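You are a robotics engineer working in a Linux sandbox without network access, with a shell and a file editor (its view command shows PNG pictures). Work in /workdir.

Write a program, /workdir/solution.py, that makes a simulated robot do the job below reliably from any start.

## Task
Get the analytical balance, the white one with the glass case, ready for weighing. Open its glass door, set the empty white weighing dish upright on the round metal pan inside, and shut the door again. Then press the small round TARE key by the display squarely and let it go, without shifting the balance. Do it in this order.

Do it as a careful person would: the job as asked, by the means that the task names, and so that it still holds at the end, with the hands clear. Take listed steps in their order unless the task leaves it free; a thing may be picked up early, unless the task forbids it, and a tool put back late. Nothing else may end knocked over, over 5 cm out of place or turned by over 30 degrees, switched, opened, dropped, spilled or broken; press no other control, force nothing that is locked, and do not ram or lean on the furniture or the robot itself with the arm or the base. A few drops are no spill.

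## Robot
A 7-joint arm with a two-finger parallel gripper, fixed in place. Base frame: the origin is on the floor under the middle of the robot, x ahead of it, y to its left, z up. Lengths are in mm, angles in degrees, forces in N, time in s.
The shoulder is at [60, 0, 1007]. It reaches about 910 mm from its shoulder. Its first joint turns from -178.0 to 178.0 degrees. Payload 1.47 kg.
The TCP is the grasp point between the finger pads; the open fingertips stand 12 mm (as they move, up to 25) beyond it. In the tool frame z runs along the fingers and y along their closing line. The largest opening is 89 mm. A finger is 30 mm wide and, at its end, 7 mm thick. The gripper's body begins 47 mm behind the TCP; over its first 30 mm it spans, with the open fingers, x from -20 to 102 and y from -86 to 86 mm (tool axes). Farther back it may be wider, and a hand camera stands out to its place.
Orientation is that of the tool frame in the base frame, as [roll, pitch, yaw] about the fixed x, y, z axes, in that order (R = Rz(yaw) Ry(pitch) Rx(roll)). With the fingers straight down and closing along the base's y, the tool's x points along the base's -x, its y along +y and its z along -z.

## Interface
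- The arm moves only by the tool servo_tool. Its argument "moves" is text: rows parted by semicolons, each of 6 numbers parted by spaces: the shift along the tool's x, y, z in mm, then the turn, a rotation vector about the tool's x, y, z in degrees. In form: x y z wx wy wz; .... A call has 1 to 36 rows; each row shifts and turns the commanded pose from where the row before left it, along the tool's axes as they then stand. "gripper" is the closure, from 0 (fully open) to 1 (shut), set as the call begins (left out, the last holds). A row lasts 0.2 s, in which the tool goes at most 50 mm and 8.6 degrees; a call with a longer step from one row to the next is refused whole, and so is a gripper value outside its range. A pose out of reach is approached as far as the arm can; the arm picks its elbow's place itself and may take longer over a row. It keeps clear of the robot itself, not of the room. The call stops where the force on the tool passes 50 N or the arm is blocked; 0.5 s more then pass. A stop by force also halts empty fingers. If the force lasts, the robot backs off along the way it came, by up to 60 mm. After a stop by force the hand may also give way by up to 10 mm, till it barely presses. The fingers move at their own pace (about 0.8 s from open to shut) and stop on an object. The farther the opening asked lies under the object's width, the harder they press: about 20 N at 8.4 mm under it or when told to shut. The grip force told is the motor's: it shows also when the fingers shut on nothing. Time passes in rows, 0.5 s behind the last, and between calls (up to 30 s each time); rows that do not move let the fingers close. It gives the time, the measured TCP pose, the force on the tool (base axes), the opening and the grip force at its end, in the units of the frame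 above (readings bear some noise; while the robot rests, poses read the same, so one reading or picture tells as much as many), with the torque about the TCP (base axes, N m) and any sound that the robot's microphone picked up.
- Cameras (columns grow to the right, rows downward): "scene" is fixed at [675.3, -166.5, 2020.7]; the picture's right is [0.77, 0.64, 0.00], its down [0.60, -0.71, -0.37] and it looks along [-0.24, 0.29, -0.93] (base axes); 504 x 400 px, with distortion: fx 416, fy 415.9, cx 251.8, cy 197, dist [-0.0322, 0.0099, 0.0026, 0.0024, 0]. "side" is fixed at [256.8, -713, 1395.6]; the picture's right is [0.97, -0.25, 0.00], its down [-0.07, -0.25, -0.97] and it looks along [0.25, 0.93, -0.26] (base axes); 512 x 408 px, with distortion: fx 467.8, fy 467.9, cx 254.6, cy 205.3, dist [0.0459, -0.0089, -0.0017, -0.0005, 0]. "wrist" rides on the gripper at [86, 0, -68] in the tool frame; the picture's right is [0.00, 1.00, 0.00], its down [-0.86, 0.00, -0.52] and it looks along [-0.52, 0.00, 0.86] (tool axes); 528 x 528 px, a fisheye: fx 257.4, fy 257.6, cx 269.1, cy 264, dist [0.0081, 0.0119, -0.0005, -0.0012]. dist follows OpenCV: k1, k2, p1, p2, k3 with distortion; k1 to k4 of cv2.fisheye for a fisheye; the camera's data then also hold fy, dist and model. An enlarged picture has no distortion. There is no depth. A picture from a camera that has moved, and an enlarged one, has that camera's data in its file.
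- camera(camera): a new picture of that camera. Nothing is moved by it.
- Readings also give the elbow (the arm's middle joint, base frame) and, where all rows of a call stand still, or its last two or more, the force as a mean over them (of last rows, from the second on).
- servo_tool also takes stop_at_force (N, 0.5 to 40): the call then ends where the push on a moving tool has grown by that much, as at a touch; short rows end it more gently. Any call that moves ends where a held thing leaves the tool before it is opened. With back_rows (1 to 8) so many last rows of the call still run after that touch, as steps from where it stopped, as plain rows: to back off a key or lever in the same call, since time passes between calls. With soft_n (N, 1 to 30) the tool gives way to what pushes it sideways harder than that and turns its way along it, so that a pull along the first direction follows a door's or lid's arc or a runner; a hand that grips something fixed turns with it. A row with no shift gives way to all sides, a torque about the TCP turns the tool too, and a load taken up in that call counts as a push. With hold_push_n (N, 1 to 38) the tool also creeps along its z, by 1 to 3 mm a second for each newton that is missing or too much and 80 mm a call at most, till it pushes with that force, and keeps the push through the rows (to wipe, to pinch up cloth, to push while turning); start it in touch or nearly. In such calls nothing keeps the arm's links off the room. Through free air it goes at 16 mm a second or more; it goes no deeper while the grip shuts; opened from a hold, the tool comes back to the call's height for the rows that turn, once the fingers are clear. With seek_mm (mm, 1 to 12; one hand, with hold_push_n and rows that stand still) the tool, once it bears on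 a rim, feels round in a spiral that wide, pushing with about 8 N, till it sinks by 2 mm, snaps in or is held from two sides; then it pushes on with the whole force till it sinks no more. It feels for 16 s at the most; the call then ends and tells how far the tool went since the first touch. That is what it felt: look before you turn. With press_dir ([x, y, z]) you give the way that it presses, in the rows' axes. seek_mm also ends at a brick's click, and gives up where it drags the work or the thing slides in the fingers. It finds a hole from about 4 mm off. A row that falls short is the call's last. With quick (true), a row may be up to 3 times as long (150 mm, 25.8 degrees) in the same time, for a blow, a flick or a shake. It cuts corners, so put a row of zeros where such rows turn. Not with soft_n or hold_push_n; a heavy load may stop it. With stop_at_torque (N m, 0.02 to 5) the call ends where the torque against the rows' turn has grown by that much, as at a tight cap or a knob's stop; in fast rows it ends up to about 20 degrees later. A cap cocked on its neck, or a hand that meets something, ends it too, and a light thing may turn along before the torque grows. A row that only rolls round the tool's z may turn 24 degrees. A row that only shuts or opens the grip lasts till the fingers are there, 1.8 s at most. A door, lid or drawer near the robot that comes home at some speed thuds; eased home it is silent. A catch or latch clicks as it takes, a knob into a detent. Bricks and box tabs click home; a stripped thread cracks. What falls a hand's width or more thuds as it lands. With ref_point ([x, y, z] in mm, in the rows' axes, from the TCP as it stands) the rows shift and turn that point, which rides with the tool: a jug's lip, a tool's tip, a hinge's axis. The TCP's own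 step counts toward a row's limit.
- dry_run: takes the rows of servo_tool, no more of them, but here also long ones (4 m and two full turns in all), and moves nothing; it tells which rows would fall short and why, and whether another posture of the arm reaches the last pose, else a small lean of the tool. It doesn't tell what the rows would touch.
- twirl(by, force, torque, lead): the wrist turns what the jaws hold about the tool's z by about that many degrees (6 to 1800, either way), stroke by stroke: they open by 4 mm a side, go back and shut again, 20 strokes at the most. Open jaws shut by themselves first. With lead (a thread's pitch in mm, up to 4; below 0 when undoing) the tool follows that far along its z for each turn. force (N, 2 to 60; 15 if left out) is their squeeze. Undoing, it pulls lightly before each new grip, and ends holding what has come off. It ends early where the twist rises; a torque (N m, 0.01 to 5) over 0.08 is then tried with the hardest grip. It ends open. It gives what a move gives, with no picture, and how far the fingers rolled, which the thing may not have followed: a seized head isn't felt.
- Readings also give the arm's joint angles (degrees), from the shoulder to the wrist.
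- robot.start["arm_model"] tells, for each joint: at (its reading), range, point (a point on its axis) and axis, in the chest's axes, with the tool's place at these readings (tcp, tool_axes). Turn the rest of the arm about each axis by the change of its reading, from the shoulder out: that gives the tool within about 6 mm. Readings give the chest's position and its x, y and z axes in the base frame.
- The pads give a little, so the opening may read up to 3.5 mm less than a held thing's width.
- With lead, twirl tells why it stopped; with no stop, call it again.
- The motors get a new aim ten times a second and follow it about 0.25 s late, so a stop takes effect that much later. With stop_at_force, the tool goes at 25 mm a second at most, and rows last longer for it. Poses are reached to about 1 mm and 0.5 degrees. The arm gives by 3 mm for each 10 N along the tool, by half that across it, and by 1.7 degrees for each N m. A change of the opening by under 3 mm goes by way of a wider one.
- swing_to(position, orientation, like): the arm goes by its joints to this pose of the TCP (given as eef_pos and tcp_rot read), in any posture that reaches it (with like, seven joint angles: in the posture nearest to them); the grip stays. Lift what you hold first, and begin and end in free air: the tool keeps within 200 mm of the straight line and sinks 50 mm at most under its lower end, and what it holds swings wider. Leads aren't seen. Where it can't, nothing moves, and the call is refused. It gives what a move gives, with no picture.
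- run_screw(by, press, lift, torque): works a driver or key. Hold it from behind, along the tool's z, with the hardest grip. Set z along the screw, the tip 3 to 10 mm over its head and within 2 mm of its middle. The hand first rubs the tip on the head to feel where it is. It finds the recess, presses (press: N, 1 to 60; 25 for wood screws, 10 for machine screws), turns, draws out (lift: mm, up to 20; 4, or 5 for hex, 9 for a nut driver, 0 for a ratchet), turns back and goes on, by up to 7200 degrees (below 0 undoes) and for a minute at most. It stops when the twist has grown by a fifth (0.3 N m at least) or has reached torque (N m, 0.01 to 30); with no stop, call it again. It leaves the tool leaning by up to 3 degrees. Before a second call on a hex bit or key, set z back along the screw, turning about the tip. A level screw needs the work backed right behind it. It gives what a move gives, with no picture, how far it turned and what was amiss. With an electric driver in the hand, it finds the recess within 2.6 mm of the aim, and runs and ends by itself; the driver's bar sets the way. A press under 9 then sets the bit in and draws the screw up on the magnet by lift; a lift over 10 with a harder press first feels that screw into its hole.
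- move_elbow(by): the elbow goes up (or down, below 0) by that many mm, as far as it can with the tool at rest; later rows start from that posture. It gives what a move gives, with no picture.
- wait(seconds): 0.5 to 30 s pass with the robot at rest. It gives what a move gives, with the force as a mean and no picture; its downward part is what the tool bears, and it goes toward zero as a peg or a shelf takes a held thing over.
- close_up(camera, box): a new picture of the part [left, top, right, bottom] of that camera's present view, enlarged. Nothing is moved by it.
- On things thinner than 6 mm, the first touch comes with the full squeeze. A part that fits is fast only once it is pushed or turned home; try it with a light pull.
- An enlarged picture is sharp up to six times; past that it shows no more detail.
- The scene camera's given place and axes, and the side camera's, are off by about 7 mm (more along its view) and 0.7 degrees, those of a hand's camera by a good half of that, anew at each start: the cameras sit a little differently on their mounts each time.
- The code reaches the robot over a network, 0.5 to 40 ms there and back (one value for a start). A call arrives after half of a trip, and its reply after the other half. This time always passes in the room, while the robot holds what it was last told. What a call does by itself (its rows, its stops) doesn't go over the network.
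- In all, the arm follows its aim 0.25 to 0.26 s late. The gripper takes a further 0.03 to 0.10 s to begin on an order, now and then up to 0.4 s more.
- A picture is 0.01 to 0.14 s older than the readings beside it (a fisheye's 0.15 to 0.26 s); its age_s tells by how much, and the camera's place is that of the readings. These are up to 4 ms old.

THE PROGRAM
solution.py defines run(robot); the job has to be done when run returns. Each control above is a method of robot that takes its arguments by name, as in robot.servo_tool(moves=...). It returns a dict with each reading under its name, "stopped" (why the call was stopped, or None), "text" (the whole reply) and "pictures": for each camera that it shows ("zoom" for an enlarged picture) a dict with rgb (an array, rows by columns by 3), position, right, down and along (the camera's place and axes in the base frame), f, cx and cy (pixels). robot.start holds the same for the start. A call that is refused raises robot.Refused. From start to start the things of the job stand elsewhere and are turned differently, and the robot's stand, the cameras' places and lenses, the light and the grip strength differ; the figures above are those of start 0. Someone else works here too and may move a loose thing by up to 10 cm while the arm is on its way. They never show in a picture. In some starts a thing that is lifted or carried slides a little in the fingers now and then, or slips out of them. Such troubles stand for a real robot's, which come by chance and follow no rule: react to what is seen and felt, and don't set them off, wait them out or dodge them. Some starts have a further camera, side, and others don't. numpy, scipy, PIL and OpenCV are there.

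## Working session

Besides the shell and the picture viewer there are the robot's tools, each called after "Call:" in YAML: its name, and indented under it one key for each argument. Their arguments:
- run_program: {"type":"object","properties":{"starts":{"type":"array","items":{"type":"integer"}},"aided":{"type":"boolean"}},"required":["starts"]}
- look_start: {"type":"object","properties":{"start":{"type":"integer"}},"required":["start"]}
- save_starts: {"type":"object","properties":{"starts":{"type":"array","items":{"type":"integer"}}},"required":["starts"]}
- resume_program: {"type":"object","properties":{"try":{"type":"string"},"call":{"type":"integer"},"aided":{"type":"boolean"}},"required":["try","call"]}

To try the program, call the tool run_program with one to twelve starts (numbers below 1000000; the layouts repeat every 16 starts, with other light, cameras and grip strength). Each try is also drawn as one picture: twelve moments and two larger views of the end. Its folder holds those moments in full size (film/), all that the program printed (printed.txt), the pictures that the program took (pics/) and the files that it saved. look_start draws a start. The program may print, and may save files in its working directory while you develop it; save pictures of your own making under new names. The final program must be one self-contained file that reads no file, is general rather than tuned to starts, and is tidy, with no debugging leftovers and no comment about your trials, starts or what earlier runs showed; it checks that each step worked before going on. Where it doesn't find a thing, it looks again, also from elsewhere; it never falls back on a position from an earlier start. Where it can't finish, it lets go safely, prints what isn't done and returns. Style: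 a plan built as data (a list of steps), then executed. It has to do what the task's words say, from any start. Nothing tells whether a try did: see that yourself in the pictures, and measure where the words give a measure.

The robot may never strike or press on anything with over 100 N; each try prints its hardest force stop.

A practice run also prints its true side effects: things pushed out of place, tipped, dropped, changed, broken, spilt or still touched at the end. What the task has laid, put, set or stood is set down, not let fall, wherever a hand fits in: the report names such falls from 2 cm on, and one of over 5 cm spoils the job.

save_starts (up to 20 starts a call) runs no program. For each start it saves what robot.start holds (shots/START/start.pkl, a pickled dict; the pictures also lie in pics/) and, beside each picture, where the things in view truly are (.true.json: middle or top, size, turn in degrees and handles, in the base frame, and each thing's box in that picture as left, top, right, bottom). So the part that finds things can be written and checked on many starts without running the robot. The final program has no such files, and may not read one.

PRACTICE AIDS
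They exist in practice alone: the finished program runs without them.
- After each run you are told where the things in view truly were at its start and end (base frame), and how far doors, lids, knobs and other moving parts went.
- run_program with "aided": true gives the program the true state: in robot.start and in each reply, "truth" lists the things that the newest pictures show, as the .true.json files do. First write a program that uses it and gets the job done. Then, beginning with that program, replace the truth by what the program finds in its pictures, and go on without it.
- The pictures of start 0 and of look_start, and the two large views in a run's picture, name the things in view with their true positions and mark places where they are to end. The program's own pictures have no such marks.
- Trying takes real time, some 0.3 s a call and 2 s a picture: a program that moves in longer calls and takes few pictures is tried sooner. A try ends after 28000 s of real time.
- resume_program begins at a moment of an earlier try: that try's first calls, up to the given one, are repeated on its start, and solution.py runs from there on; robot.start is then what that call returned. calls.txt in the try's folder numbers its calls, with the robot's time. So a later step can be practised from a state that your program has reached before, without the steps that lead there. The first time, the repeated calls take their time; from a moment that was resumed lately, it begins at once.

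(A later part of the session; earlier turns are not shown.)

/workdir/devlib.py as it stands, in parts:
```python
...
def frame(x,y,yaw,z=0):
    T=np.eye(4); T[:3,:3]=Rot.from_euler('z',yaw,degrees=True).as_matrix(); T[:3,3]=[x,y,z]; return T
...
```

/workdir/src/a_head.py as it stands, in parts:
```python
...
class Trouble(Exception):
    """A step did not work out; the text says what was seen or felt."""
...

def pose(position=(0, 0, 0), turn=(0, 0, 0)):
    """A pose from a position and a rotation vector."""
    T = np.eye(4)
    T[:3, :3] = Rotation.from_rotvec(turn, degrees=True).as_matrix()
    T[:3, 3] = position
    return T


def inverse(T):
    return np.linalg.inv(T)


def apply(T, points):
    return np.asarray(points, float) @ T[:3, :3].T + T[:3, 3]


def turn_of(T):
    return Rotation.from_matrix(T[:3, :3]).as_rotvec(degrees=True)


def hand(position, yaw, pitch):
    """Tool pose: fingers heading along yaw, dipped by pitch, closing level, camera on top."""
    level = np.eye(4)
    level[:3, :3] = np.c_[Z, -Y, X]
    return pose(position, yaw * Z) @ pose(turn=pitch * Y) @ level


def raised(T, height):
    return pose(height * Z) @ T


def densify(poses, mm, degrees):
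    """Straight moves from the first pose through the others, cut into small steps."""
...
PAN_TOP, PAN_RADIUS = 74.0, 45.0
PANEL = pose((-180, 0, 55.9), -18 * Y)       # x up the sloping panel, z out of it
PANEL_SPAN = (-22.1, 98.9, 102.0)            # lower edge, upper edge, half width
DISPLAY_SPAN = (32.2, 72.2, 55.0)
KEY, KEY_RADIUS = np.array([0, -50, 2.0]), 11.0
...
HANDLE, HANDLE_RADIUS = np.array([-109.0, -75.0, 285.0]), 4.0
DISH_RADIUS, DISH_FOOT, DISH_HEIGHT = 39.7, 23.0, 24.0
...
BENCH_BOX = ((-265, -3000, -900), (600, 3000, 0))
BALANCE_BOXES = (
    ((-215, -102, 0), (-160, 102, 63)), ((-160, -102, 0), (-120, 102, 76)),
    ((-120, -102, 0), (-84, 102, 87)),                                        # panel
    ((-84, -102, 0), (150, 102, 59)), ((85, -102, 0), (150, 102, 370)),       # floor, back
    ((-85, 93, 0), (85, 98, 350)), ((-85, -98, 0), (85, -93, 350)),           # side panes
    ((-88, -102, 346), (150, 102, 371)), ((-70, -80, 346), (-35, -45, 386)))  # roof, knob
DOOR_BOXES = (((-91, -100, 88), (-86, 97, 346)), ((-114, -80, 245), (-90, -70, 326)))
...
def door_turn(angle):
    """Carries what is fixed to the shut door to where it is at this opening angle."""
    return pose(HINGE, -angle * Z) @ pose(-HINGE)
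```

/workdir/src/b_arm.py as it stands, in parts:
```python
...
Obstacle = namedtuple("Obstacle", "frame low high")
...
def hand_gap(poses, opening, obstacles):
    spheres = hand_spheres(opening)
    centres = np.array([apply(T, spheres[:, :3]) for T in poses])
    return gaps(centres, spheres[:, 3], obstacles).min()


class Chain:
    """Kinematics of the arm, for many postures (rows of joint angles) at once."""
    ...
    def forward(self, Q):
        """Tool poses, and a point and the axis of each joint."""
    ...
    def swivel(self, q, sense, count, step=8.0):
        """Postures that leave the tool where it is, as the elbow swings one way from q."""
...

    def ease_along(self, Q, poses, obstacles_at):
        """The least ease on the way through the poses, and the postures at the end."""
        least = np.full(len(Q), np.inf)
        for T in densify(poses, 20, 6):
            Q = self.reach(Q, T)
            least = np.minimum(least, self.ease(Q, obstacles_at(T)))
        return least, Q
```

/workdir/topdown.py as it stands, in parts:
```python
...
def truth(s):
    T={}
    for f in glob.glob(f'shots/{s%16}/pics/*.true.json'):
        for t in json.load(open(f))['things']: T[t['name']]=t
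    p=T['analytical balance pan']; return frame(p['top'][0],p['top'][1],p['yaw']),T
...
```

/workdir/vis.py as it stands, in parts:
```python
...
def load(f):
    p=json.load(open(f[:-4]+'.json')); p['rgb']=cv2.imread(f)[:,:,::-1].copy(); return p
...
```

```bash
cd /workdir; cat > src/c_sight.py <<'EOF'
# ---------------------------------------------------------------- pictures

class View:
    """A picture, with the place and the lens of its camera."""

    GRIPPER_ROWS = 295, 408       # in the wrist picture: where the fingers and the body begin

    def __init__(self, picture, mount=np.eye(4)):
        axes = np.array([picture[name] for name in ("right", "down", "along")], float).T
        self.stated = pose(picture["position"], Rotation.from_matrix(axes).as_rotvec(degrees=True))
        self.mount = mount
        self.focal = np.array([picture["f"], picture.get("fy", picture["f"])])
        self.centre = np.array([picture["cx"], picture["cy"]])
        self.dist = picture.get("dist", np.zeros(5))
        self.fisheye = picture.get("model") == "fisheye"
        rgb = np.asarray(picture["rgb"], np.float32)
        self.rgb = cv2.GaussianBlur(rgb, (0, 0), 0.6)
        if self.fisheye:
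            rows, columns = np.indices(rgb.shape[:2])
            hidden = (rows > self.GRIPPER_ROWS[0]) & (self.rgb.max(2) < 70)
            hidden |= rows > self.GRIPPER_ROWS[1]
            hidden |= np.hypot(columns - self.centre[0], rows - self.centre[1]) > 1.1 * self.focal[0]
            self.rgb[cv2.dilate(hidden.astype(np.uint8), np.ones((3, 3))) > 0] = np.nan

    @property
    def place(self):
        return self.stated @ self.mount

    def project(self, points):
        """Pixels of points in the base frame; those far out of sight land outside the picture."""
        local = apply(inverse(self.place), points)
        across = np.linalg.norm(local[..., :2], axis=-1, keepdims=True) + 1e-9
        way, angle = local[..., :2] / across, np.arctan2(across, local[..., 2:])
        if self.fisheye:
            angle = np.minimum(angle, 1.5)
            flat = way * angle * np.polyval([*self.dist[::-1], 1], angle ** 2)
        else:
            k1, k2, p1, p2, k3 = self.dist
            radius = np.tan(np.minimum(angle, 0.9))
            flat = way * radius
            skew = 2 * (flat @ [p2, p1])[..., None]
            flat = flat * (np.polyval([k3, k2, k1, 1], radius ** 2) + skew) + radius ** 2 * [p2, p1]
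        return flat * self.focal + self.centre

    def colours(self, pixels):
        """Colours at a 2-D array of pixels; NaN where nothing of the room is seen."""
        return cv2.remap(self.rgb, pixels.astype(np.float32), None, cv2.INTER_LINEAR,
                         borderMode=cv2.BORDER_CONSTANT, borderValue=(np.nan,) * 3)

    def flatten(self, frame, xs, ys):
        """The picture as it falls on a grid in the frame's xy plane, and the grid's points."""
        grid = apply(frame, np.stack(np.broadcast_arrays(xs[:, None], ys, 0.0), -1))
        return self.colours(self.project(grid)), grid

    def edges(self, outline, reach):
        """Seeks the outline's edges within reach pixels: normals, pixels, found, in sight."""
        pixels = self.project(outline.points)
        along = self.project(outline.points + 0.1 * outline.ways) - pixels
        along /= np.linalg.norm(along, axis=1, keepdims=True) + 1e-12
        normals = np.c_[along[:, 1], -along[:, 0]]
        offsets = np.arange(-reach - 1, reach + 1.1, 0.25)
        lines = pixels[:, None] + offsets[:, None] * normals[:, None]
        profile = np.mean([self.colours(lines + k * along[:, None]) for k in (-1.5, 0, 1.5)], (0, 3))
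        slope = gaussian_filter1d(profile, 1.5, axis=1, order=1, truncate=3) * 4
        seen = np.isfinite(slope[:, len(offsets) // 2])
        sign = outline.contrast[:, None]
        slope = np.where(sign == 0, abs(slope), sign * slope)
        before, here, after = slope[:, :-2], slope[:, 1:-1], slope[:, 2:]
        peaks = (here > before) & (here >= after) & (here > 2)
        merit = np.where(peaks, here, 0) * np.exp(-0.8 * (offsets[1:-1] / reach) ** 2)
        best = np.arange(len(pixels)), merit.argmax(1)
        found = peaks[best]
        bend = np.where(found, before[best] - 2 * here[best] + after[best], -1)
        shift = np.where(found, offsets[1:-1][best[1]] + (before[best] - after[best]) / bend / 8, 0)
        return normals, pixels + shift[:, None] * normals, found, seen


# Points on edges, the way each edge runs, and whether its left side is the brighter (1), the
# darker (-1) or either (0).
Outline = namedtuple("Outline", "points ways contrast")


def straight(a, b, count, contrast):
    a, b = np.array(a, float), np.array(b, float)
    points = a + np.linspace(0.08, 0.92, count)[:, None] * (b - a)
    return Outline(points, np.tile((b - a) / np.linalg.norm(b - a), (count, 1)), np.full(count, contrast))


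def ring(centre, radius, count, contrast, middle=0.0, span=360.0):
    angles = np.radians(middle + span * ((np.arange(count) + 0.5) / count - 0.5))[:, None]
    out, on = np.cos(angles) * X + np.sin(angles) * Y, np.cos(angles) * Y - np.sin(angles) * X
    return Outline(centre + radius * out, on, np.full(count, contrast))


def oblong(span, contrast):
    """The near, right, far and left sides of a field on the panel."""
    near, far, half = span
    corners = [(near, half, 0), (near, -half, 0), (far, -half, 0), (far, half, 0)]
    return [straight(corners[k], corners[(k + 1) % 4], (14, 8)[k % 2], contrast) for k in range(4)]


def joined(frame, outlines):
    points, ways, contrast = (np.concatenate(part) for part in zip(*outlines))
    return Outline(apply(frame, points), ways @ frame[:3, :3].T, contrast)


def fit_edges(views, shape, guess, spread, reaches):
    """Adjusts numbers till the outline shape(numbers, view) lies on the edges in the views.

    Gives the numbers and, for each view, the share of the outline in sight that is borne out.
    """
    guess = numbers = np.array(guess, float)

    def misfits(numbers):
        outlines = (shape(numbers, view) for view in views)
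        return [((view.project(outline.points) - pixels) * normals).sum(1)[found]
                for view, outline, (normals, pixels, found, _) in zip(views, outlines, marks)]

    for reach in reaches:
        marks = [view.edges(shape(numbers, view), reach) for view in views]
        scale = max(reach / 6, 0.4)

        def cost(numbers):
            off = np.concatenate(misfits(numbers)) / scale
            return np.r_[np.sign(off) * np.sqrt(np.log1p(off ** 2)), (numbers - guess) / spread]

        numbers = least_squares(cost, numbers, xtol=1e-4, ftol=1e-4, diff_step=None).x
    return numbers, np.array([np.sum(abs(off) < 1) / max(seen.sum(), len(seen) / 2)
                              for off, (*_, seen) in zip(misfits(numbers), marks)])


def summits(score, count, apart):
    """The indices of the highest places in a map, no two of them close together."""
    score, places = np.nan_to_num(score, nan=-np.inf), []
    rows, columns = np.indices(score.shape)
    for _ in range(count):
        place = np.unravel_index(score.argmax(), score.shape)
        places.append(place)
        score = np.where(np.hypot(rows - place[0], columns - place[1]) < apart, -np.inf, score)
    return places


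# ---------------------------------------------------------------- seeing the balance

def balance_outline(balance, view):
    """The edges of the balance that show sharply from where the view's camera is."""
    eye = apply(inverse(balance), view.stated[:3, 3])
    x, y, _ = apply(inverse(PANEL), eye)
    near, _, half = PANEL_SPAN
    sharp = x > near, y > -half, True, y < half
    sides = [side._replace(contrast=side.contrast * shows)
             for side, shows in zip(oblong(PANEL_SPAN, 1), sharp) if shows]
    panel = joined(PANEL, sides + oblong(DISPLAY_SPAN, -1) + [ring(KEY, KEY_RADIUS, 16, -1)])
    pan = ring(PAN_TOP * Z, PAN_RADIUS, 20, -1, np.degrees(np.arctan2(-eye[1], -eye[0])), 160)
    return joined(balance, [panel, pan])


def fit_balance(views, balance, spread, reaches, mount_spread=None):
    """Refines the balance's frame; with mount_spread also how the views' camera is mounted."""
    mount = views[0].mount
    outlines = {view: balance_outline(balance, view) for view in views}

    def moved(numbers):
        return balance @ pose(numbers[:3], numbers[3] * Z)

    def shape(numbers, view):
        if mount_spread is not None:
            view.mount = mount @ pose(numbers[4:7], numbers[7:])
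        return joined(moved(numbers) @ inverse(balance), [outlines[view]])

    spread = np.r_[spread, () if mount_spread is None else mount_spread]
    numbers, support = fit_edges(views, shape, np.zeros(len(spread)), spread, reaches)
    return moved(numbers), support


def spot_balance(view, bench):
    """Finds the balance anywhere in a view by its green display: its frame and the support."""
    near, far, half = DISPLAY_SPAN
    middle, cell = apply(PANEL, (near + far) / 2 * X), 4.0
    rgb, grid = view.flatten(pose((bench + middle[2]) * Z), np.arange(-500, 1200, cell),
                             np.arange(-1100, 1100, cell))
    green = np.nan_to_num((rgb @ [-0.5, 1, -0.5]) / (rgb.mean(2) + 60)).astype(np.float32)
    u, v = (np.indices((45, 45)) - 22) * cell
    yaws, scores = np.arange(0, 180, 6), []
    for c, s in zip(np.cos(np.radians(yaws)), np.sin(np.radians(yaws))):
        beyond = np.maximum(abs(c * u + s * v) - (far - near) / 2, abs(c * v - s * u) - half)
        inside, around = beyond < 0, (beyond >= 0) & (beyond < 20)
        scores.append(cv2.filter2D(green, -1, inside / inside.sum() - around / around.sum()))
    fits = []
    for place in summits(np.max(scores, 0), 3, 60 / cell):
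        yaw = yaws[np.argmax([score[place] for score in scores])]
        for flip in (0, 180):
            guess = pose(grid[place], (yaw + flip) * Z) @ pose(-middle)
            balance, support = fit_balance([view], guess, (20, 20, 20, 10), (6, 4, 2))
            fits.append((balance, support[0]))
    return max(fits, key=lambda fit: fit[1])


EOF
cat src/a_head.py src/b_arm.py > core.py; echo >> core.py; echo >> core.py; cat src/c_sight.py >> core.py
cat > t_spot.py <<'EOF'
from core import *; import pickle,time,sys
from topdown import truth
np.set_printoptions(precision=1,suppress=True,linewidth=200)
for s in range(int(sys.argv[1]),int(sys.argv[2])):
    st=pickle.load(open(f'shots/{s}/start.pkl','rb')); B,T=truth(s); B=raised(B,900); line='%2d'%s
    for name,p in st['pictures'].items():
        t=time.time(); F,sup=spot_balance(View(p),900); D=inverse(B)@F
        line+=' | %-5s %.2f %7.1f %7.1f %6.1f yaw %6.1f %.1fs'%(name,sup,*D[:3,3],turn_of(D)[2],time.time()-t)
    print(line)
EOF
python3 t_spot.py 0 32
```

```text
 0 | scene 0.97   -12.2    -4.4   -3.3 yaw   -0.0 1.8s | wrist 0.95     2.9    -1.4   -2.4 yaw   -0.1 1.5s | side  0.98    -1.7    -8.4    6.0 yaw   -0.0 1.8s
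 1 | scene 0.86     4.5   -13.4   -6.7 yaw    0.4 2.0s | wrist 0.93    -1.1    -6.3   -1.7 yaw   -0.2 2.0s | side  0.96    -9.2     6.3   -0.7 yaw    0.1 2.0s
 2 | scene 0.79    11.6    10.7    9.1 yaw    0.5 2.0s | wrist 0.83    -1.3     3.5    0.7 yaw    0.1 1.9s | side  0.96     4.6     4.6   -0.8 yaw   -0.1 2.0s
 3 | scene 0.82    14.4    11.5   -4.2 yaw    0.0 2.0s | wrist 0.95    -2.5    -3.8    8.6 yaw   -0.1 2.1s | side  0.84    -1.6     0.7   -2.6 yaw   -0.2 1.9s
 4 | scene 0.82     6.3   -20.5    5.5 yaw    0.1 2.0s | wrist 0.93    -1.3    -3.5   -8.4 yaw   -0.2 1.9s | side  1.00    -0.5     6.9    6.0 yaw    0.2 1.9s
 5 | scene 0.85    -2.2    -1.6   -8.0 yaw    0.1 1.8s | wrist 0.98    -0.8     2.4   -7.0 yaw    0.1 1.8s | side  0.96     5.3     9.9    7.4 yaw    0.2 2.4s
 6 | scene 0.83   -15.7     1.5   -5.3 yaw    0.3 1.3s | wrist 0.90     2.1    -3.9   -2.0 yaw    0.3 1.9s | side  0.95    14.7     7.9   -8.4 yaw   -0.1 1.6s
 7 | scene 0.82     1.1    17.7  -13.2 yaw    0.1 1.3s | wrist 0.95     3.7    -3.0   -3.0 yaw    0.0 1.9s | side  0.51  -209.5  -954.1   -4.1 yaw -164.2 2.0s
 8 | scene 0.77    -3.9    -5.8   -5.6 yaw   -0.5 1.6s | wrist 0.97    -0.3     2.6   -4.2 yaw    0.0 1.8s | side  0.95     5.8    -1.9   -3.7 yaw   -0.0 2.1s
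 9 | scene 0.79     7.3    -0.3   -3.0 yaw   -0.1 2.0s | wrist 0.95     2.4     8.6   -1.9 yaw    0.2 1.8s | side  0.96    -0.6    -1.0   10.4 yaw   -0.0 2.0s
10 | scene 0.97    11.4   -15.7   -2.3 yaw   -0.3 1.9s | wrist 0.96     2.8    -4.6    2.4 yaw    0.1 1.6s | side  0.98    -3.7   -14.3   -3.4 yaw    0.0 1.9s
11 | scene 0.78    -9.9    12.4  -16.6 yaw    0.2 1.8s | wrist 0.33   141.2  -710.5   -4.6 yaw   -2.3 1.8s | side  0.94     3.6    -6.8    0.6 yaw   -0.5 2.1s
12 | scene 0.79    19.6     7.2   11.9 yaw   -0.5 1.6s | wrist 0.82     1.2    -0.5   -7.1 yaw    0.2 1.8s | side  0.98     5.2    10.3   -2.0 yaw   -0.2 1.6s
13 | scene 0.76     5.1   -16.3    8.7 yaw    0.1 1.6s | wrist 0.94    -2.0     2.6    2.4 yaw    0.3 1.6s | side  0.97    -2.0     4.5    7.1 yaw    0.0 1.8s
14 | scene 0.78    -1.1   -12.0    4.2 yaw   -0.3 1.7s | wrist 0.96    -1.0    -1.7   -6.3 yaw    0.2 1.8s | side  0.96     0.0     0.3    1.7 yaw   -0.2 1.9s
15 | scene 0.78    -5.0    -8.1  -18.3 yaw    0.0 1.9s | wrist 0.94     0.3    -4.9   -7.4 yaw   -0.5 2.0s | side  0.94    20.8    10.8   10.6 yaw    0.0 1.8s
16 | scene 0.87     4.5   -12.2   -4.9 yaw   -0.3 1.6s | wrist 0.93     1.8     0.1   -0.8 yaw    0.1 1.8s | side  0.47   -74.9  -923.7    1.8 yaw    6.1 1.8s
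17 | scene 0.81   -15.2    -9.9    8.6 yaw   -0.9 1.8s | wrist 0.92     4.1     3.5   -6.8 yaw   -0.3 2.1s | side  0.97    12.1     4.6    2.5 yaw    0.1 1.9s
18 | scene 0.78    -8.6     7.5  -11.0 yaw    0.7 1.7s | wrist 0.85     0.5     5.8    7.9 yaw    0.0 2.1s | side  0.90     2.6     6.5    0.1 yaw    0.1 1.9s
19 | scene 0.79     6.7   -10.2   -6.5 yaw   -0.2 1.6s | wrist 0.88     4.5    -3.3  -11.1 yaw    0.0 1.7s | side  0.99    11.6     3.5    0.7 yaw    0.0 1.7s
20 | scene 0.79    11.9     7.6   -1.0 yaw    0.1 1.6s | wrist 0.96     2.4    -6.6   -1.4 yaw   -0.2 1.8s | side  0.89    -4.1   -16.5  -17.0 yaw   -0.9 1.8s
21 | scene 0.83   -16.8     9.0   -7.3 yaw   -0.6 1.7s | wrist 0.98    -1.2    -4.9   -8.1 yaw   -0.6 1.9s | side  0.95     1.0    10.3   -7.1 yaw    0.1 2.0s
22 | scene 0.77    -3.3    17.4    8.4 yaw    0.2 1.4s | wrist 0.84    -7.4    -4.5   -1.0 yaw    0.4 2.3s | side  0.93     0.1    -2.2   -3.0 yaw   -0.6 1.7s
23 | scene 0.81     6.7     2.2  -16.7 yaw    0.4 1.8s | wrist 0.95     1.6    -2.4   -3.2 yaw    0.3 2.4s | side  1.00    12.8    16.4   -1.0 yaw    0.5 2.1s
24 | scene 0.78    -8.8    18.6    2.1 yaw    0.2 1.8s | wrist 0.94     1.5     1.5    7.8 yaw    0.1 1.7s | side  0.97    -3.1     9.3   12.0 yaw   -0.1 1.7s
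25 | scene 0.78    -4.0    -4.7   -6.1 yaw   -0.2 1.7s | wrist 0.80    -5.5    -6.4   -7.6 yaw   -0.3 1.7s | side  0.96     9.2    13.0    8.9 yaw    0.3 1.7s
26 | scene 0.82     3.8     8.8    6.5 yaw    0.3 1.4s | wrist 0.80    -4.6    -6.6    1.0 yaw    0.2 2.1s | side  0.96     8.1    -3.9  -13.0 yaw   -0.3 1.6s
27 | scene 0.82   -12.6     4.1    3.8 yaw   -0.2 1.5s | wrist 0.82    -0.2     7.3   -1.3 yaw    0.4 1.6s | side  0.97    -2.4    -1.7    6.0 yaw    0.0 1.6s
28 | scene 0.90     3.4    -7.2   -0.8 yaw    0.1 1.7s | wrist 0.46  -234.1  -484.8   42.8 yaw  -82.2 1.8s | side  0.96     4.1    10.5   -7.3 yaw   -0.3 1.8s
29 | scene 0.75    -3.7    11.0   -5.2 yaw   -0.6 1.8s | wrist 0.95    -2.0     7.4    4.7 yaw    0.2 1.9s | side  0.96     5.1    11.6    4.9 yaw    0.4 1.8s
30 | scene 0.79     2.9    -1.6   -0.7 yaw    0.1 1.4s | wrist 0.82     2.0    -4.2  -10.9 yaw    0.2 1.7s | side  0.96    -5.7    -2.8    3.5 yaw    0.3 1.8s
31 | scene 0.79   -11.5     9.0   -2.5 yaw    0.2 1.3s | wrist 0.93     3.7     6.1   -0.5 yaw    0.3 1.7s | side  0.95     8.4    12.9    9.9 yaw    0.3 1.4s
```

```bash
cd /workdir; python3 - <<'EOF'
import re
s=open('src/b_arm.py').read()
i=s.index('    def ease_along')
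s=s[:i]+'''    def ease_along(self, Q, start, route):
        """The least ease as the tool goes from start along a route of (pose, obstacles)."""
        least = np.full(len(Q), np.inf)
        for goal, obstacles in route:
            for T in densify([start, goal], 25, 7):
                Q = self.reach(Q, T)
                least = np.minimum(least, self.ease(Q, obstacles))
            start = goal
        return least


'''
open('src/b_arm.py','w').write(s)
s=open('src/c_sight.py').read()
s=s.replace('''    sides = [side._replace(contrast=side.contrast * shows)
             for side, shows in zip(oblong(PANEL_SPAN, 1), sharp) if shows]
''','''    sides = [side for side, shows in zip(oblong(PANEL_SPAN, 1), sharp) if shows]
''').replace(", diff_step=None","")
s+='''def handle_outline(balance, angle, view):
    """The two flanks of the door handle's bar."""
    middle = apply(balance @ door_turn(angle), HANDLE)
    left = np.cross(Z, middle - view.place[:3, 3])
    left *= HANDLE_RADIUS / np.linalg.norm(left)
    return joined(np.eye(4), [straight(middle + side * (left + 24 * Z), middle + side * (left - 24 * Z), 10, 1)
                              for side in (-1, 1)])


def spot_door(views, balance, low=-1.0, high=101.0):
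    """The door's opening angle, told by where its handle is, and the support."""
    def shape(numbers, view):
        return handle_outline(balance, numbers[0], view)

    angles = np.arange(low, high, 0.5)
    borne = [np.mean([view.edges(shape([angle], view), 1)[2] for view in views]) for angle in angles]
    fits = [fit_edges(views, shape, [angles[k]], 3, (2, 1.5))
            for k, _ in summits(np.c_[borne], 3, 5)]
    (angle,), support = max(fits, key=lambda fit: fit[1].mean())
    return angle, support.mean()


def display_look(view, balance):
    """The figures on the display, as a map of how much darker they are than its ground."""
    near, far, half = DISPLAY_SPAN
    rgb, _ = view.flatten(balance @ PANEL, np.arange(near + 3, far - 3), np.arange(3 - half, half - 3))
    grey = cv2.GaussianBlur(rgb.mean(2), (0, 0), 1)
    ink, ground = np.nanpercentile(grey, (3, 80))
    return (ground - grey) / (ground - ink)


# ---------------------------------------------------------------- seeing the dish and the beaker

def roundness(view, frame, radius, xs, ys):
    """For each point of a grid in the frame's plane: how well a circle's edge shows around it."""
    cell = xs[1] - xs[0]
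    size = int(radius / cell) + 3
    margin = cell * np.arange(1, size + 1)
    wide = [np.r_[axis[0] - margin[::-1], axis, axis[-1] + margin] for axis in (xs, ys)]
    rgb, _ = view.flatten(frame, *wide)
    du, dv = np.gradient(rgb.mean(2), cell)
    slant = np.nan_to_num((du + 1j * dv) ** 2 / (du ** 2 + dv ** 2 + 1.5 ** 2))
    u, v = (np.indices((2 * size + 1,) * 2) - size) * cell
    band = np.exp(-((np.hypot(u, v) - radius) / cell) ** 2)
    kernel = band / band.sum() * np.exp(2j * np.arctan2(v, u))
    score = cv2.filter2D(slant.real, -1, kernel.real) + cv2.filter2D(slant.imag, -1, kernel.imag)
    return score[size:-size, size:-size]


def spot_rings(views, frame, radius, xs, ys, count):
    """Centres in the frame's plane of the circles that show best in the views, with their scores."""
    score = np.mean([roundness(view, frame, radius, xs, ys) for view in views], 0)
    return [(frame @ pose((xs[i], ys[j], 0)), score[i, j])
            for i, j in summits(score, count, 30 / (xs[1] - xs[0]))]


def fit_dish(views, dish, spread, reaches):
    """Refines the dish's frame (the middle of its foot) by its rim; gives it and the support."""
    rim = ring(DISH_HEIGHT * Z, DISH_RADIUS, 48, 0)

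    def moved(numbers):
        tip = pose(DISH_HEIGHT * Z + numbers[:3], (*numbers[3:], 0))
        return dish @ tip @ pose(-DISH_HEIGHT * Z)

    numbers, support = fit_edges(views, lambda numbers, view: joined(moved(numbers), [rim]),
                                 np.zeros(5), spread, reaches)
    return moved(numbers), support.mean()


'''
open('src/c_sight.py','w').write(s)
EOF
cat > src/d_move.py <<'EOF'
# ---------------------------------------------------------------- moving the arm

Pace = namedtuple("Pace", "mm degrees touch")       # a row's length; the push (N) that stops it
BRISK, GENTLE = Pace(28, 6, None), Pace(12, 2.5, None)
WARY, FEELING = Pace(5, 2, 4.0), Pace(0.5, 0.5, 1.5)
WIDE = 89.0
ROOMY = 40.0                                        # ease beyond this is not worth a detour


class Arm:
    """Moves the tool, and keeps the last readings and the pose that it is aiming at."""

    def __init__(self, robot):
        self.robot, self.chain = robot, Chain(robot.start)
        self.note(robot.start)
        self.aim = self.pose

    def note(self, reply):
        self.pose = pose(reply["eef_pos"])
        self.pose[:3, :3] = Rotation.from_euler("xyz", reply["tcp_rot"], degrees=True).as_matrix()
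        self.joints = np.array(reply["joint angles"], float)
        self.force = np.array(reply.get("mean force", reply["force"]), float)
        self.opening, self.stopped, self.told = reply["opening"], reply["stopped"], reply["text"]

    def settle(self):
        """Lets the arm come to rest; the next move starts from where it then is."""
        self.note(self.robot.wait(seconds=0.5))
        self.aim = self.pose

    def run_rows(self, steps, **options):
        """Sends one row for each pose. Tells why the arm stopped short, or None."""
        for first in range(0, len(steps), 36):
            rows = []
            for T in steps[first:first + 36]:
                D, self.aim = inverse(self.aim) @ T, T
                rows.append(" ".join(f"{value:.4f}" for value in (*D[:3, 3], *turn_of(D))))
            self.note(self.robot.servo_tool(moves="; ".join(rows), **options))
            why = self.stopped or ("the arm leant on something" if "leant" in self.told else None)
            if why:
                self.settle()
                return why
        return None

    def try_move(self, poses, pace):
        options = {"stop_at_force": pace.touch} if pace.touch else {}
        return self.run_rows(densify([self.aim, *poses], pace.mm, pace.degrees), **options)

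    def move(self, poses, pace):
        why = self.try_move(poses, pace)
        if why:
            raise Trouble(f"a move was cut short: {why}")

    def grip(self, opening):
        closure = float(np.clip(1 - opening / WIDE, 0, 1))
        self.note(self.robot.servo_tool(moves="0 0 0 0 0 0", gripper=closure))

    def swing(self, T, posture):
        angles = Rotation.from_matrix(T[:3, :3]).as_euler("xyz", degrees=True)
        self.note(self.robot.swing_to(position=T[:3, 3].tolist(), orientation=angles.tolist(),
                                      like=posture.tolist()))
        self.aim = T
        if self.stopped:
            why = self.stopped
            self.settle()
            raise Trouble(f"a swing was cut short: {why}")

    def best_swivel(self, route, here):
        """The elbow's swing that leaves most room along a route: the ease, and its postures."""
        best = -np.inf, None, None
        for sense in (-1, 1):
            Q = np.r_[[self.joints], self.chain.swivel(self.joints, sense, 24)]
            at_rest = self.chain.ease(Q, here)
            at_rest[at_rest >= at_rest[0]] = np.inf
            ease = np.minimum(np.minimum.accumulate(at_rest), self.chain.ease_along(Q, self.aim, route))
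            merit = np.minimum(ease, ROOMY) - 0.2 * np.arange(len(Q))
            k = merit.argmax()
            best = max(best, (merit[k], ease[k], Q[1:k + 1]), key=lambda option: option[0])
        return best[1:]

    def make_room(self, route, here):
        """Swings the elbow, with the tool at rest, to where it best keeps clear along a route."""
        ease, postures = self.best_swivel(route, here)
        if ease < 0:
            raise Trouble("no posture of the arm keeps clear on the way")
        for posture in postures[::-4][::-1]:
            self.swing(self.aim, posture)
        return ease

    def swing_clear(self, goal, obstacles):
        """Goes by the joints to a pose in free air, in the posture with the clearest way there."""
        heading = np.degrees(np.arctan2(goal[1, 3], goal[0, 3] - self.chain.points[0, 0]))
        q = self.chain.reach(np.array([[heading, -20, 0, 80, 0, 90, 0]]), goal, 30)[0]
        options = np.r_[[q], self.chain.swivel(q, -1, 6), self.chain.swivel(q, 1, 6)]
        merits = []
        for option in options:
            Q = np.linspace(self.joints, option, 20)[1:]
            room = min(self.chain.ease(Q, obstacles).min(),
                       hand_gap(self.chain.forward(Q)[0], WIDE, obstacles))
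            merits.append(min(room, ROOMY) - 0.05 * np.linalg.norm(option - q))
        if max(merits) < 0:
            raise Trouble("no clear way to swing the arm")
        self.swing(goal, options[np.argmax(merits)])


EOF
cat > build.sh <<'EOF'
#!/bin/bash
# build.sh [dev tail]  -> solution.py ; core.py is always the plain program
cd /workdir
cat src/a_head.py src/b_arm.py src/c_sight.py src/d_move.py $(ls src/e_job.py 2>/dev/null) > core.py
if [ -n "$1" ]; then cat core.py $@ > solution.py; else cp core.py solution.py; fi
python3 -c "import ast;ast.parse(open('/workdir/solution.py').read())"
EOF
chmod +x build.sh
cat > dev_collect.py <<'EOF'


def run(robot):
    np.set_printoptions(precision=1, suppress=True, linewidth=200)
    arm = Arm(robot)
    truth = {t['name']: t for t in robot.start['truth']}
    truth.update({t['name']: t for t in robot.camera(camera='scene')['truth']})
    p = truth['analytical balance pan']; Bt = pose((p['top'][0], p['top'][1], 900), p['yaw'] * Z)
    B, sup = max((spot_balance(View(p), 900) for p in robot.start['pictures'].values()), key=lambda f: f[1])
    def obst(angle=0): return [Obstacle(B, *b) for b in BALANCE_BOXES + (BENCH_BOX,)] + [Obstacle(B @ door_turn(angle), *b) for b in DOOR_BOXES]
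    def rep(tag, T):
        D = inverse(T) @ arm.pose
        print(tag, 'err', D[:3, 3], turn_of(D), 'q', arm.joints, 'ease', arm.chain.ease(arm.joints[None], obst()))
    def look():
        arm.settle(); return View(robot.camera(camera='wrist')['pictures']['wrist'])
    lift = B[2, 3] + 420 - arm.pose[2, 3]
    if lift > 5: arm.move([raised(arm.aim, lift)], BRISK)
    S = [hand((-230, -60, 400), 0, 60), hand((-200, -160, 250), 35, 40), hand((-220, -20, 230), 0, 62), hand((-200, 50, 250), -35, 42)]
    arm.swing_clear(B @ S[0], obst())
    views = [look()]; rep('s0', B @ S[0])
    route = [(B @ T, obst()) for T in S[1:]]
    e, P = arm.best_swivel(route, obst()); print('plan', e, len(P), P[-1:] )
    arm.make_room(route, obst()); arm.settle(); rep('swivelled', B @ S[0])
    for T in S[1:]:
        arm.move([B @ T], BRISK); views.append(look()); rep('s', B @ T)
    seen = [fit_balance([v], B, (20, 20, 20, 5), (14, 9, 5, 3)) for v in views]
    print([s for _, s in seen])
    F, sup = fit_balance(views, B, (20, 20, 20, 5), (14, 9, 5, 3, 2, 2), (5, 5, 7, .5, .5, .5))
    D = inverse(Bt) @ F
    print('balance err', np.round(D[:3, 3], 2), round(turn_of(D)[2], 2), np.round(sup, 2).tolist(), 'mount', views[0].mount[:3, 3], np.round(turn_of(views[0].mount), 2).tolist())
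    print('door', spot_door(views[1:], F))
    B = F
    arm.move([B @ S[0]], BRISK)
    T = hand((-230, -300, 380), 0, 65)
    print('ease', arm.make_room([(B @ T, obst())], obst())); arm.move([B @ T], BRISK); look(); rep('lookout', B @ T)
    d = apply(inverse(B), truth['weighing dish']['centre'])
    yaw = 45 if d[1] > -230 else 0
    for z in (200, 130):
        T = hand((d[0], d[1], z), yaw, 52)
        print('ease', arm.make_room([(B @ T, obst())], obst())); arm.move([B @ T], BRISK); look(); rep('hover', B @ T)
    q = arm.chain.swivel(arm.joints, 1, 4)[-1]; print('want', q); arm.swing(arm.aim, q); rep('swivel', B @ T); arm.settle(); rep('swivel', B @ T)
EOF
./build.sh dev_collect.py
```

```text
(no output)
```

Call:
run_program:
  starts: [5,3]
  aided: true

```text
start 5: the program crashed; ended at 40 s after 25 calls; force stops 0; side effects: none; picture: runs/005_start5/film.png
truly, at the start (base frame, mm): analytical balance door middle [532.0, -202.0, 1118.0], turned to 0.0 degrees (shut 0.0, open 100.0); weighing dish middle [450.0, -570.0, 912.0], turned -29.0 degrees; analytical balance pan top [620.0, -200.0, 974.0], turned 0.0 degrees; analytical balance tare key middle [440.0, -250.0, 956.0], slid to -0.0 (shut 0.0, open 2.0)
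truly, at the end (base frame, mm): analytical balance door middle [532.0, -202.0, 1118.0], turned to 0.0 degrees (shut 0.0, open 100.0); weighing dish middle [450.0, -570.0, 912.0], turned -29.0 degrees; analytical balance pan top [620.0, -200.0, 974.0], turned 0.0 degrees; analytical balance tare key middle [440.0, -250.0, 956.0], slid to -0.0 (shut 0.0, open 2.0); analytical balance middle [588.0, -200.0, 1092.0], turned 0.0 degrees; plastic beaker middle [540.0, -706.0, 956.0], turned 100.0 degrees
truly, parts that move: analytical balance door turns from 0 (shut) to 100 (open) degrees: 0 at the start, 0 to 0 on the way, 0 at the end; analytical balance tare key slides from 0 (shut) to 2 (open) mm: -0 at the start, -0 to -0 on the way, -0 at the end; analytical balance weighing pan slides from 0 (shut) to 1 (open) mm: -0 at the start, -0 to -0 on the way, -0 at the end; archive drawer slides from 0 (shut) to 380 (open) mm: 0 at the start, 0 to 0 on the way, 0 at the end
s0 err [-0.2  0.2  0.1] [ 0.1 -0.  -0.2] q [-28.8 -19.5 -15.5  90.9  15.5  86.1 -42.8] ease [81.4]
plan 55.768372268986184 11 [[ 34.4 -39.6 -44.5  90.5 -21.3  87.8 -15.7]]
swivelled err [-0.4  0.5 -0.1] [ 0.2  0.1 -0.2] q [ 33.9 -39.4 -44.5  90.5 -20.8  87.7 -16.1] ease [134.8]
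s err [ 1.7 -0.3 -0.5] [-0.1 -0.   0.1] q [ 53.2 -66.9 -69.2  95.2 -22.3  78.6 -56.2] ease [137.3]
s err [-0.7  1.1  0.7] [ 0.   0.1 -0.2] q [ 22.7 -50.3 -42.7 128.6 -26.6  64.7 -10.7] ease [112.2]
s err [-1.  -0.2  0.1] [-0.3  0.1  0.1] q [ -1.1 -51.2 -11.4 147.5 -39.8  43.   43.1] ease [55.5]
[array([0.9]), array([1.]), array([1.]), array([1.])]
balance err [-0.3 -0.3 -0.7] 0.17 [0.89, 0.97, 0.98, 0.99] mount [ 0.2  3.3 -5.2] [-0.21, -0.26, -0.24]
door (np.float64(0.17423130381732782), np.float64(0.7166666666666667))
ease 20.360228276216283
lookout err [  1.6 -40.8  -2.2] [ 0.1  0.9 -0.1] q [-66.3  34.6   3.3  19.1  23.2 112.7 -52.5] ease [-9.9]
Traceback (most recent call last):
  File "solution.py", line 627, in run
    print('ease', arm.make_room([(B @ T, obst())], obst())); arm.move([B @ T], BRISK); look(); rep('hover', B @ T)
                  ~~~~~~~~~~~~~^^^^^^^^^^^^^^^^^^^^^^^^^^^
  File "solution.py", line 567, in make_room
    raise Trouble("no posture of the arm keeps clear on the way")
<run_path>.Trouble: no posture of the arm keeps clear on the way

start 3: the program crashed; ended at 7 s after 2 calls; force stops 0; side effects: none; picture: runs/005_start3/film.png
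truly, at the start (base frame, mm): analytical balance door middle [532.0, 98.0, 1118.0], turned to 0.0 degrees (shut 0.0, open 100.0); weighing dish middle [605.0, -67.0, 912.0], turned -94.0 degrees; analytical balance pan top [620.0, 100.0, 974.0], turned 0.0 degrees; analytical balance tare key middle [440.0, 50.0, 956.0], slid to -0.0 (shut 0.0, open 2.0); analytical balance middle [588.0, 100.0, 1092.0], turned 0.0 degrees
truly, at the end (base frame, mm): analytical balance door middle [532.0, 98.0, 1118.0], turned to 0.0 degrees (shut 0.0, open 100.0); weighing dish middle [605.0, -67.0, 912.0], turned -94.0 degrees; analytical balance pan top [620.0, 100.0, 974.0], turned 0.0 degrees; analytical balance tare key middle [440.0, 50.0, 956.0], slid to -0.0 (shut 0.0, open 2.0); analytical balance middle [588.0, 100.0, 1092.0], turned 0.0 degrees
truly, parts that move: analytical balance door turns from 0 (shut) to 100 (open) degrees: 0 at the start, 0 to 0 on the way, 0 at the end; analytical balance tare key slides from 0 (shut) to 2 (open) mm: -0 at the start, -0 to -0 on the way, -0 at the end
Traceback (most recent call last):
  File "solution.py", line 606, in run
    arm.swing_clear(B @ S[0], obst())
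    ~~~~~~~~~~~~~~~^^^^^^^^^^^^^^^^^^
  File "solution.py", line 585, in swing_clear
    self.swing(goal, options[np.argmax(merits)])
    ~~~~~~~~~~^^^^^^^^^^^^^^^^^^^^^^^^^^^^^^^^^^
  File "solution.py", line 542, in swing
    self.note(self.robot.swing_to(position=T[:3, 3].tolist(), orientation=angles.tolist(),
              ~~~~~~~~~~~~~~~~~~~^^^^^^^^^^^^^^^^^^^^^^^^^^^^^^^^^^^^^^^^^^^^^^^^^^^^^^^^^
Refused: it found no way there; nothing moved
```

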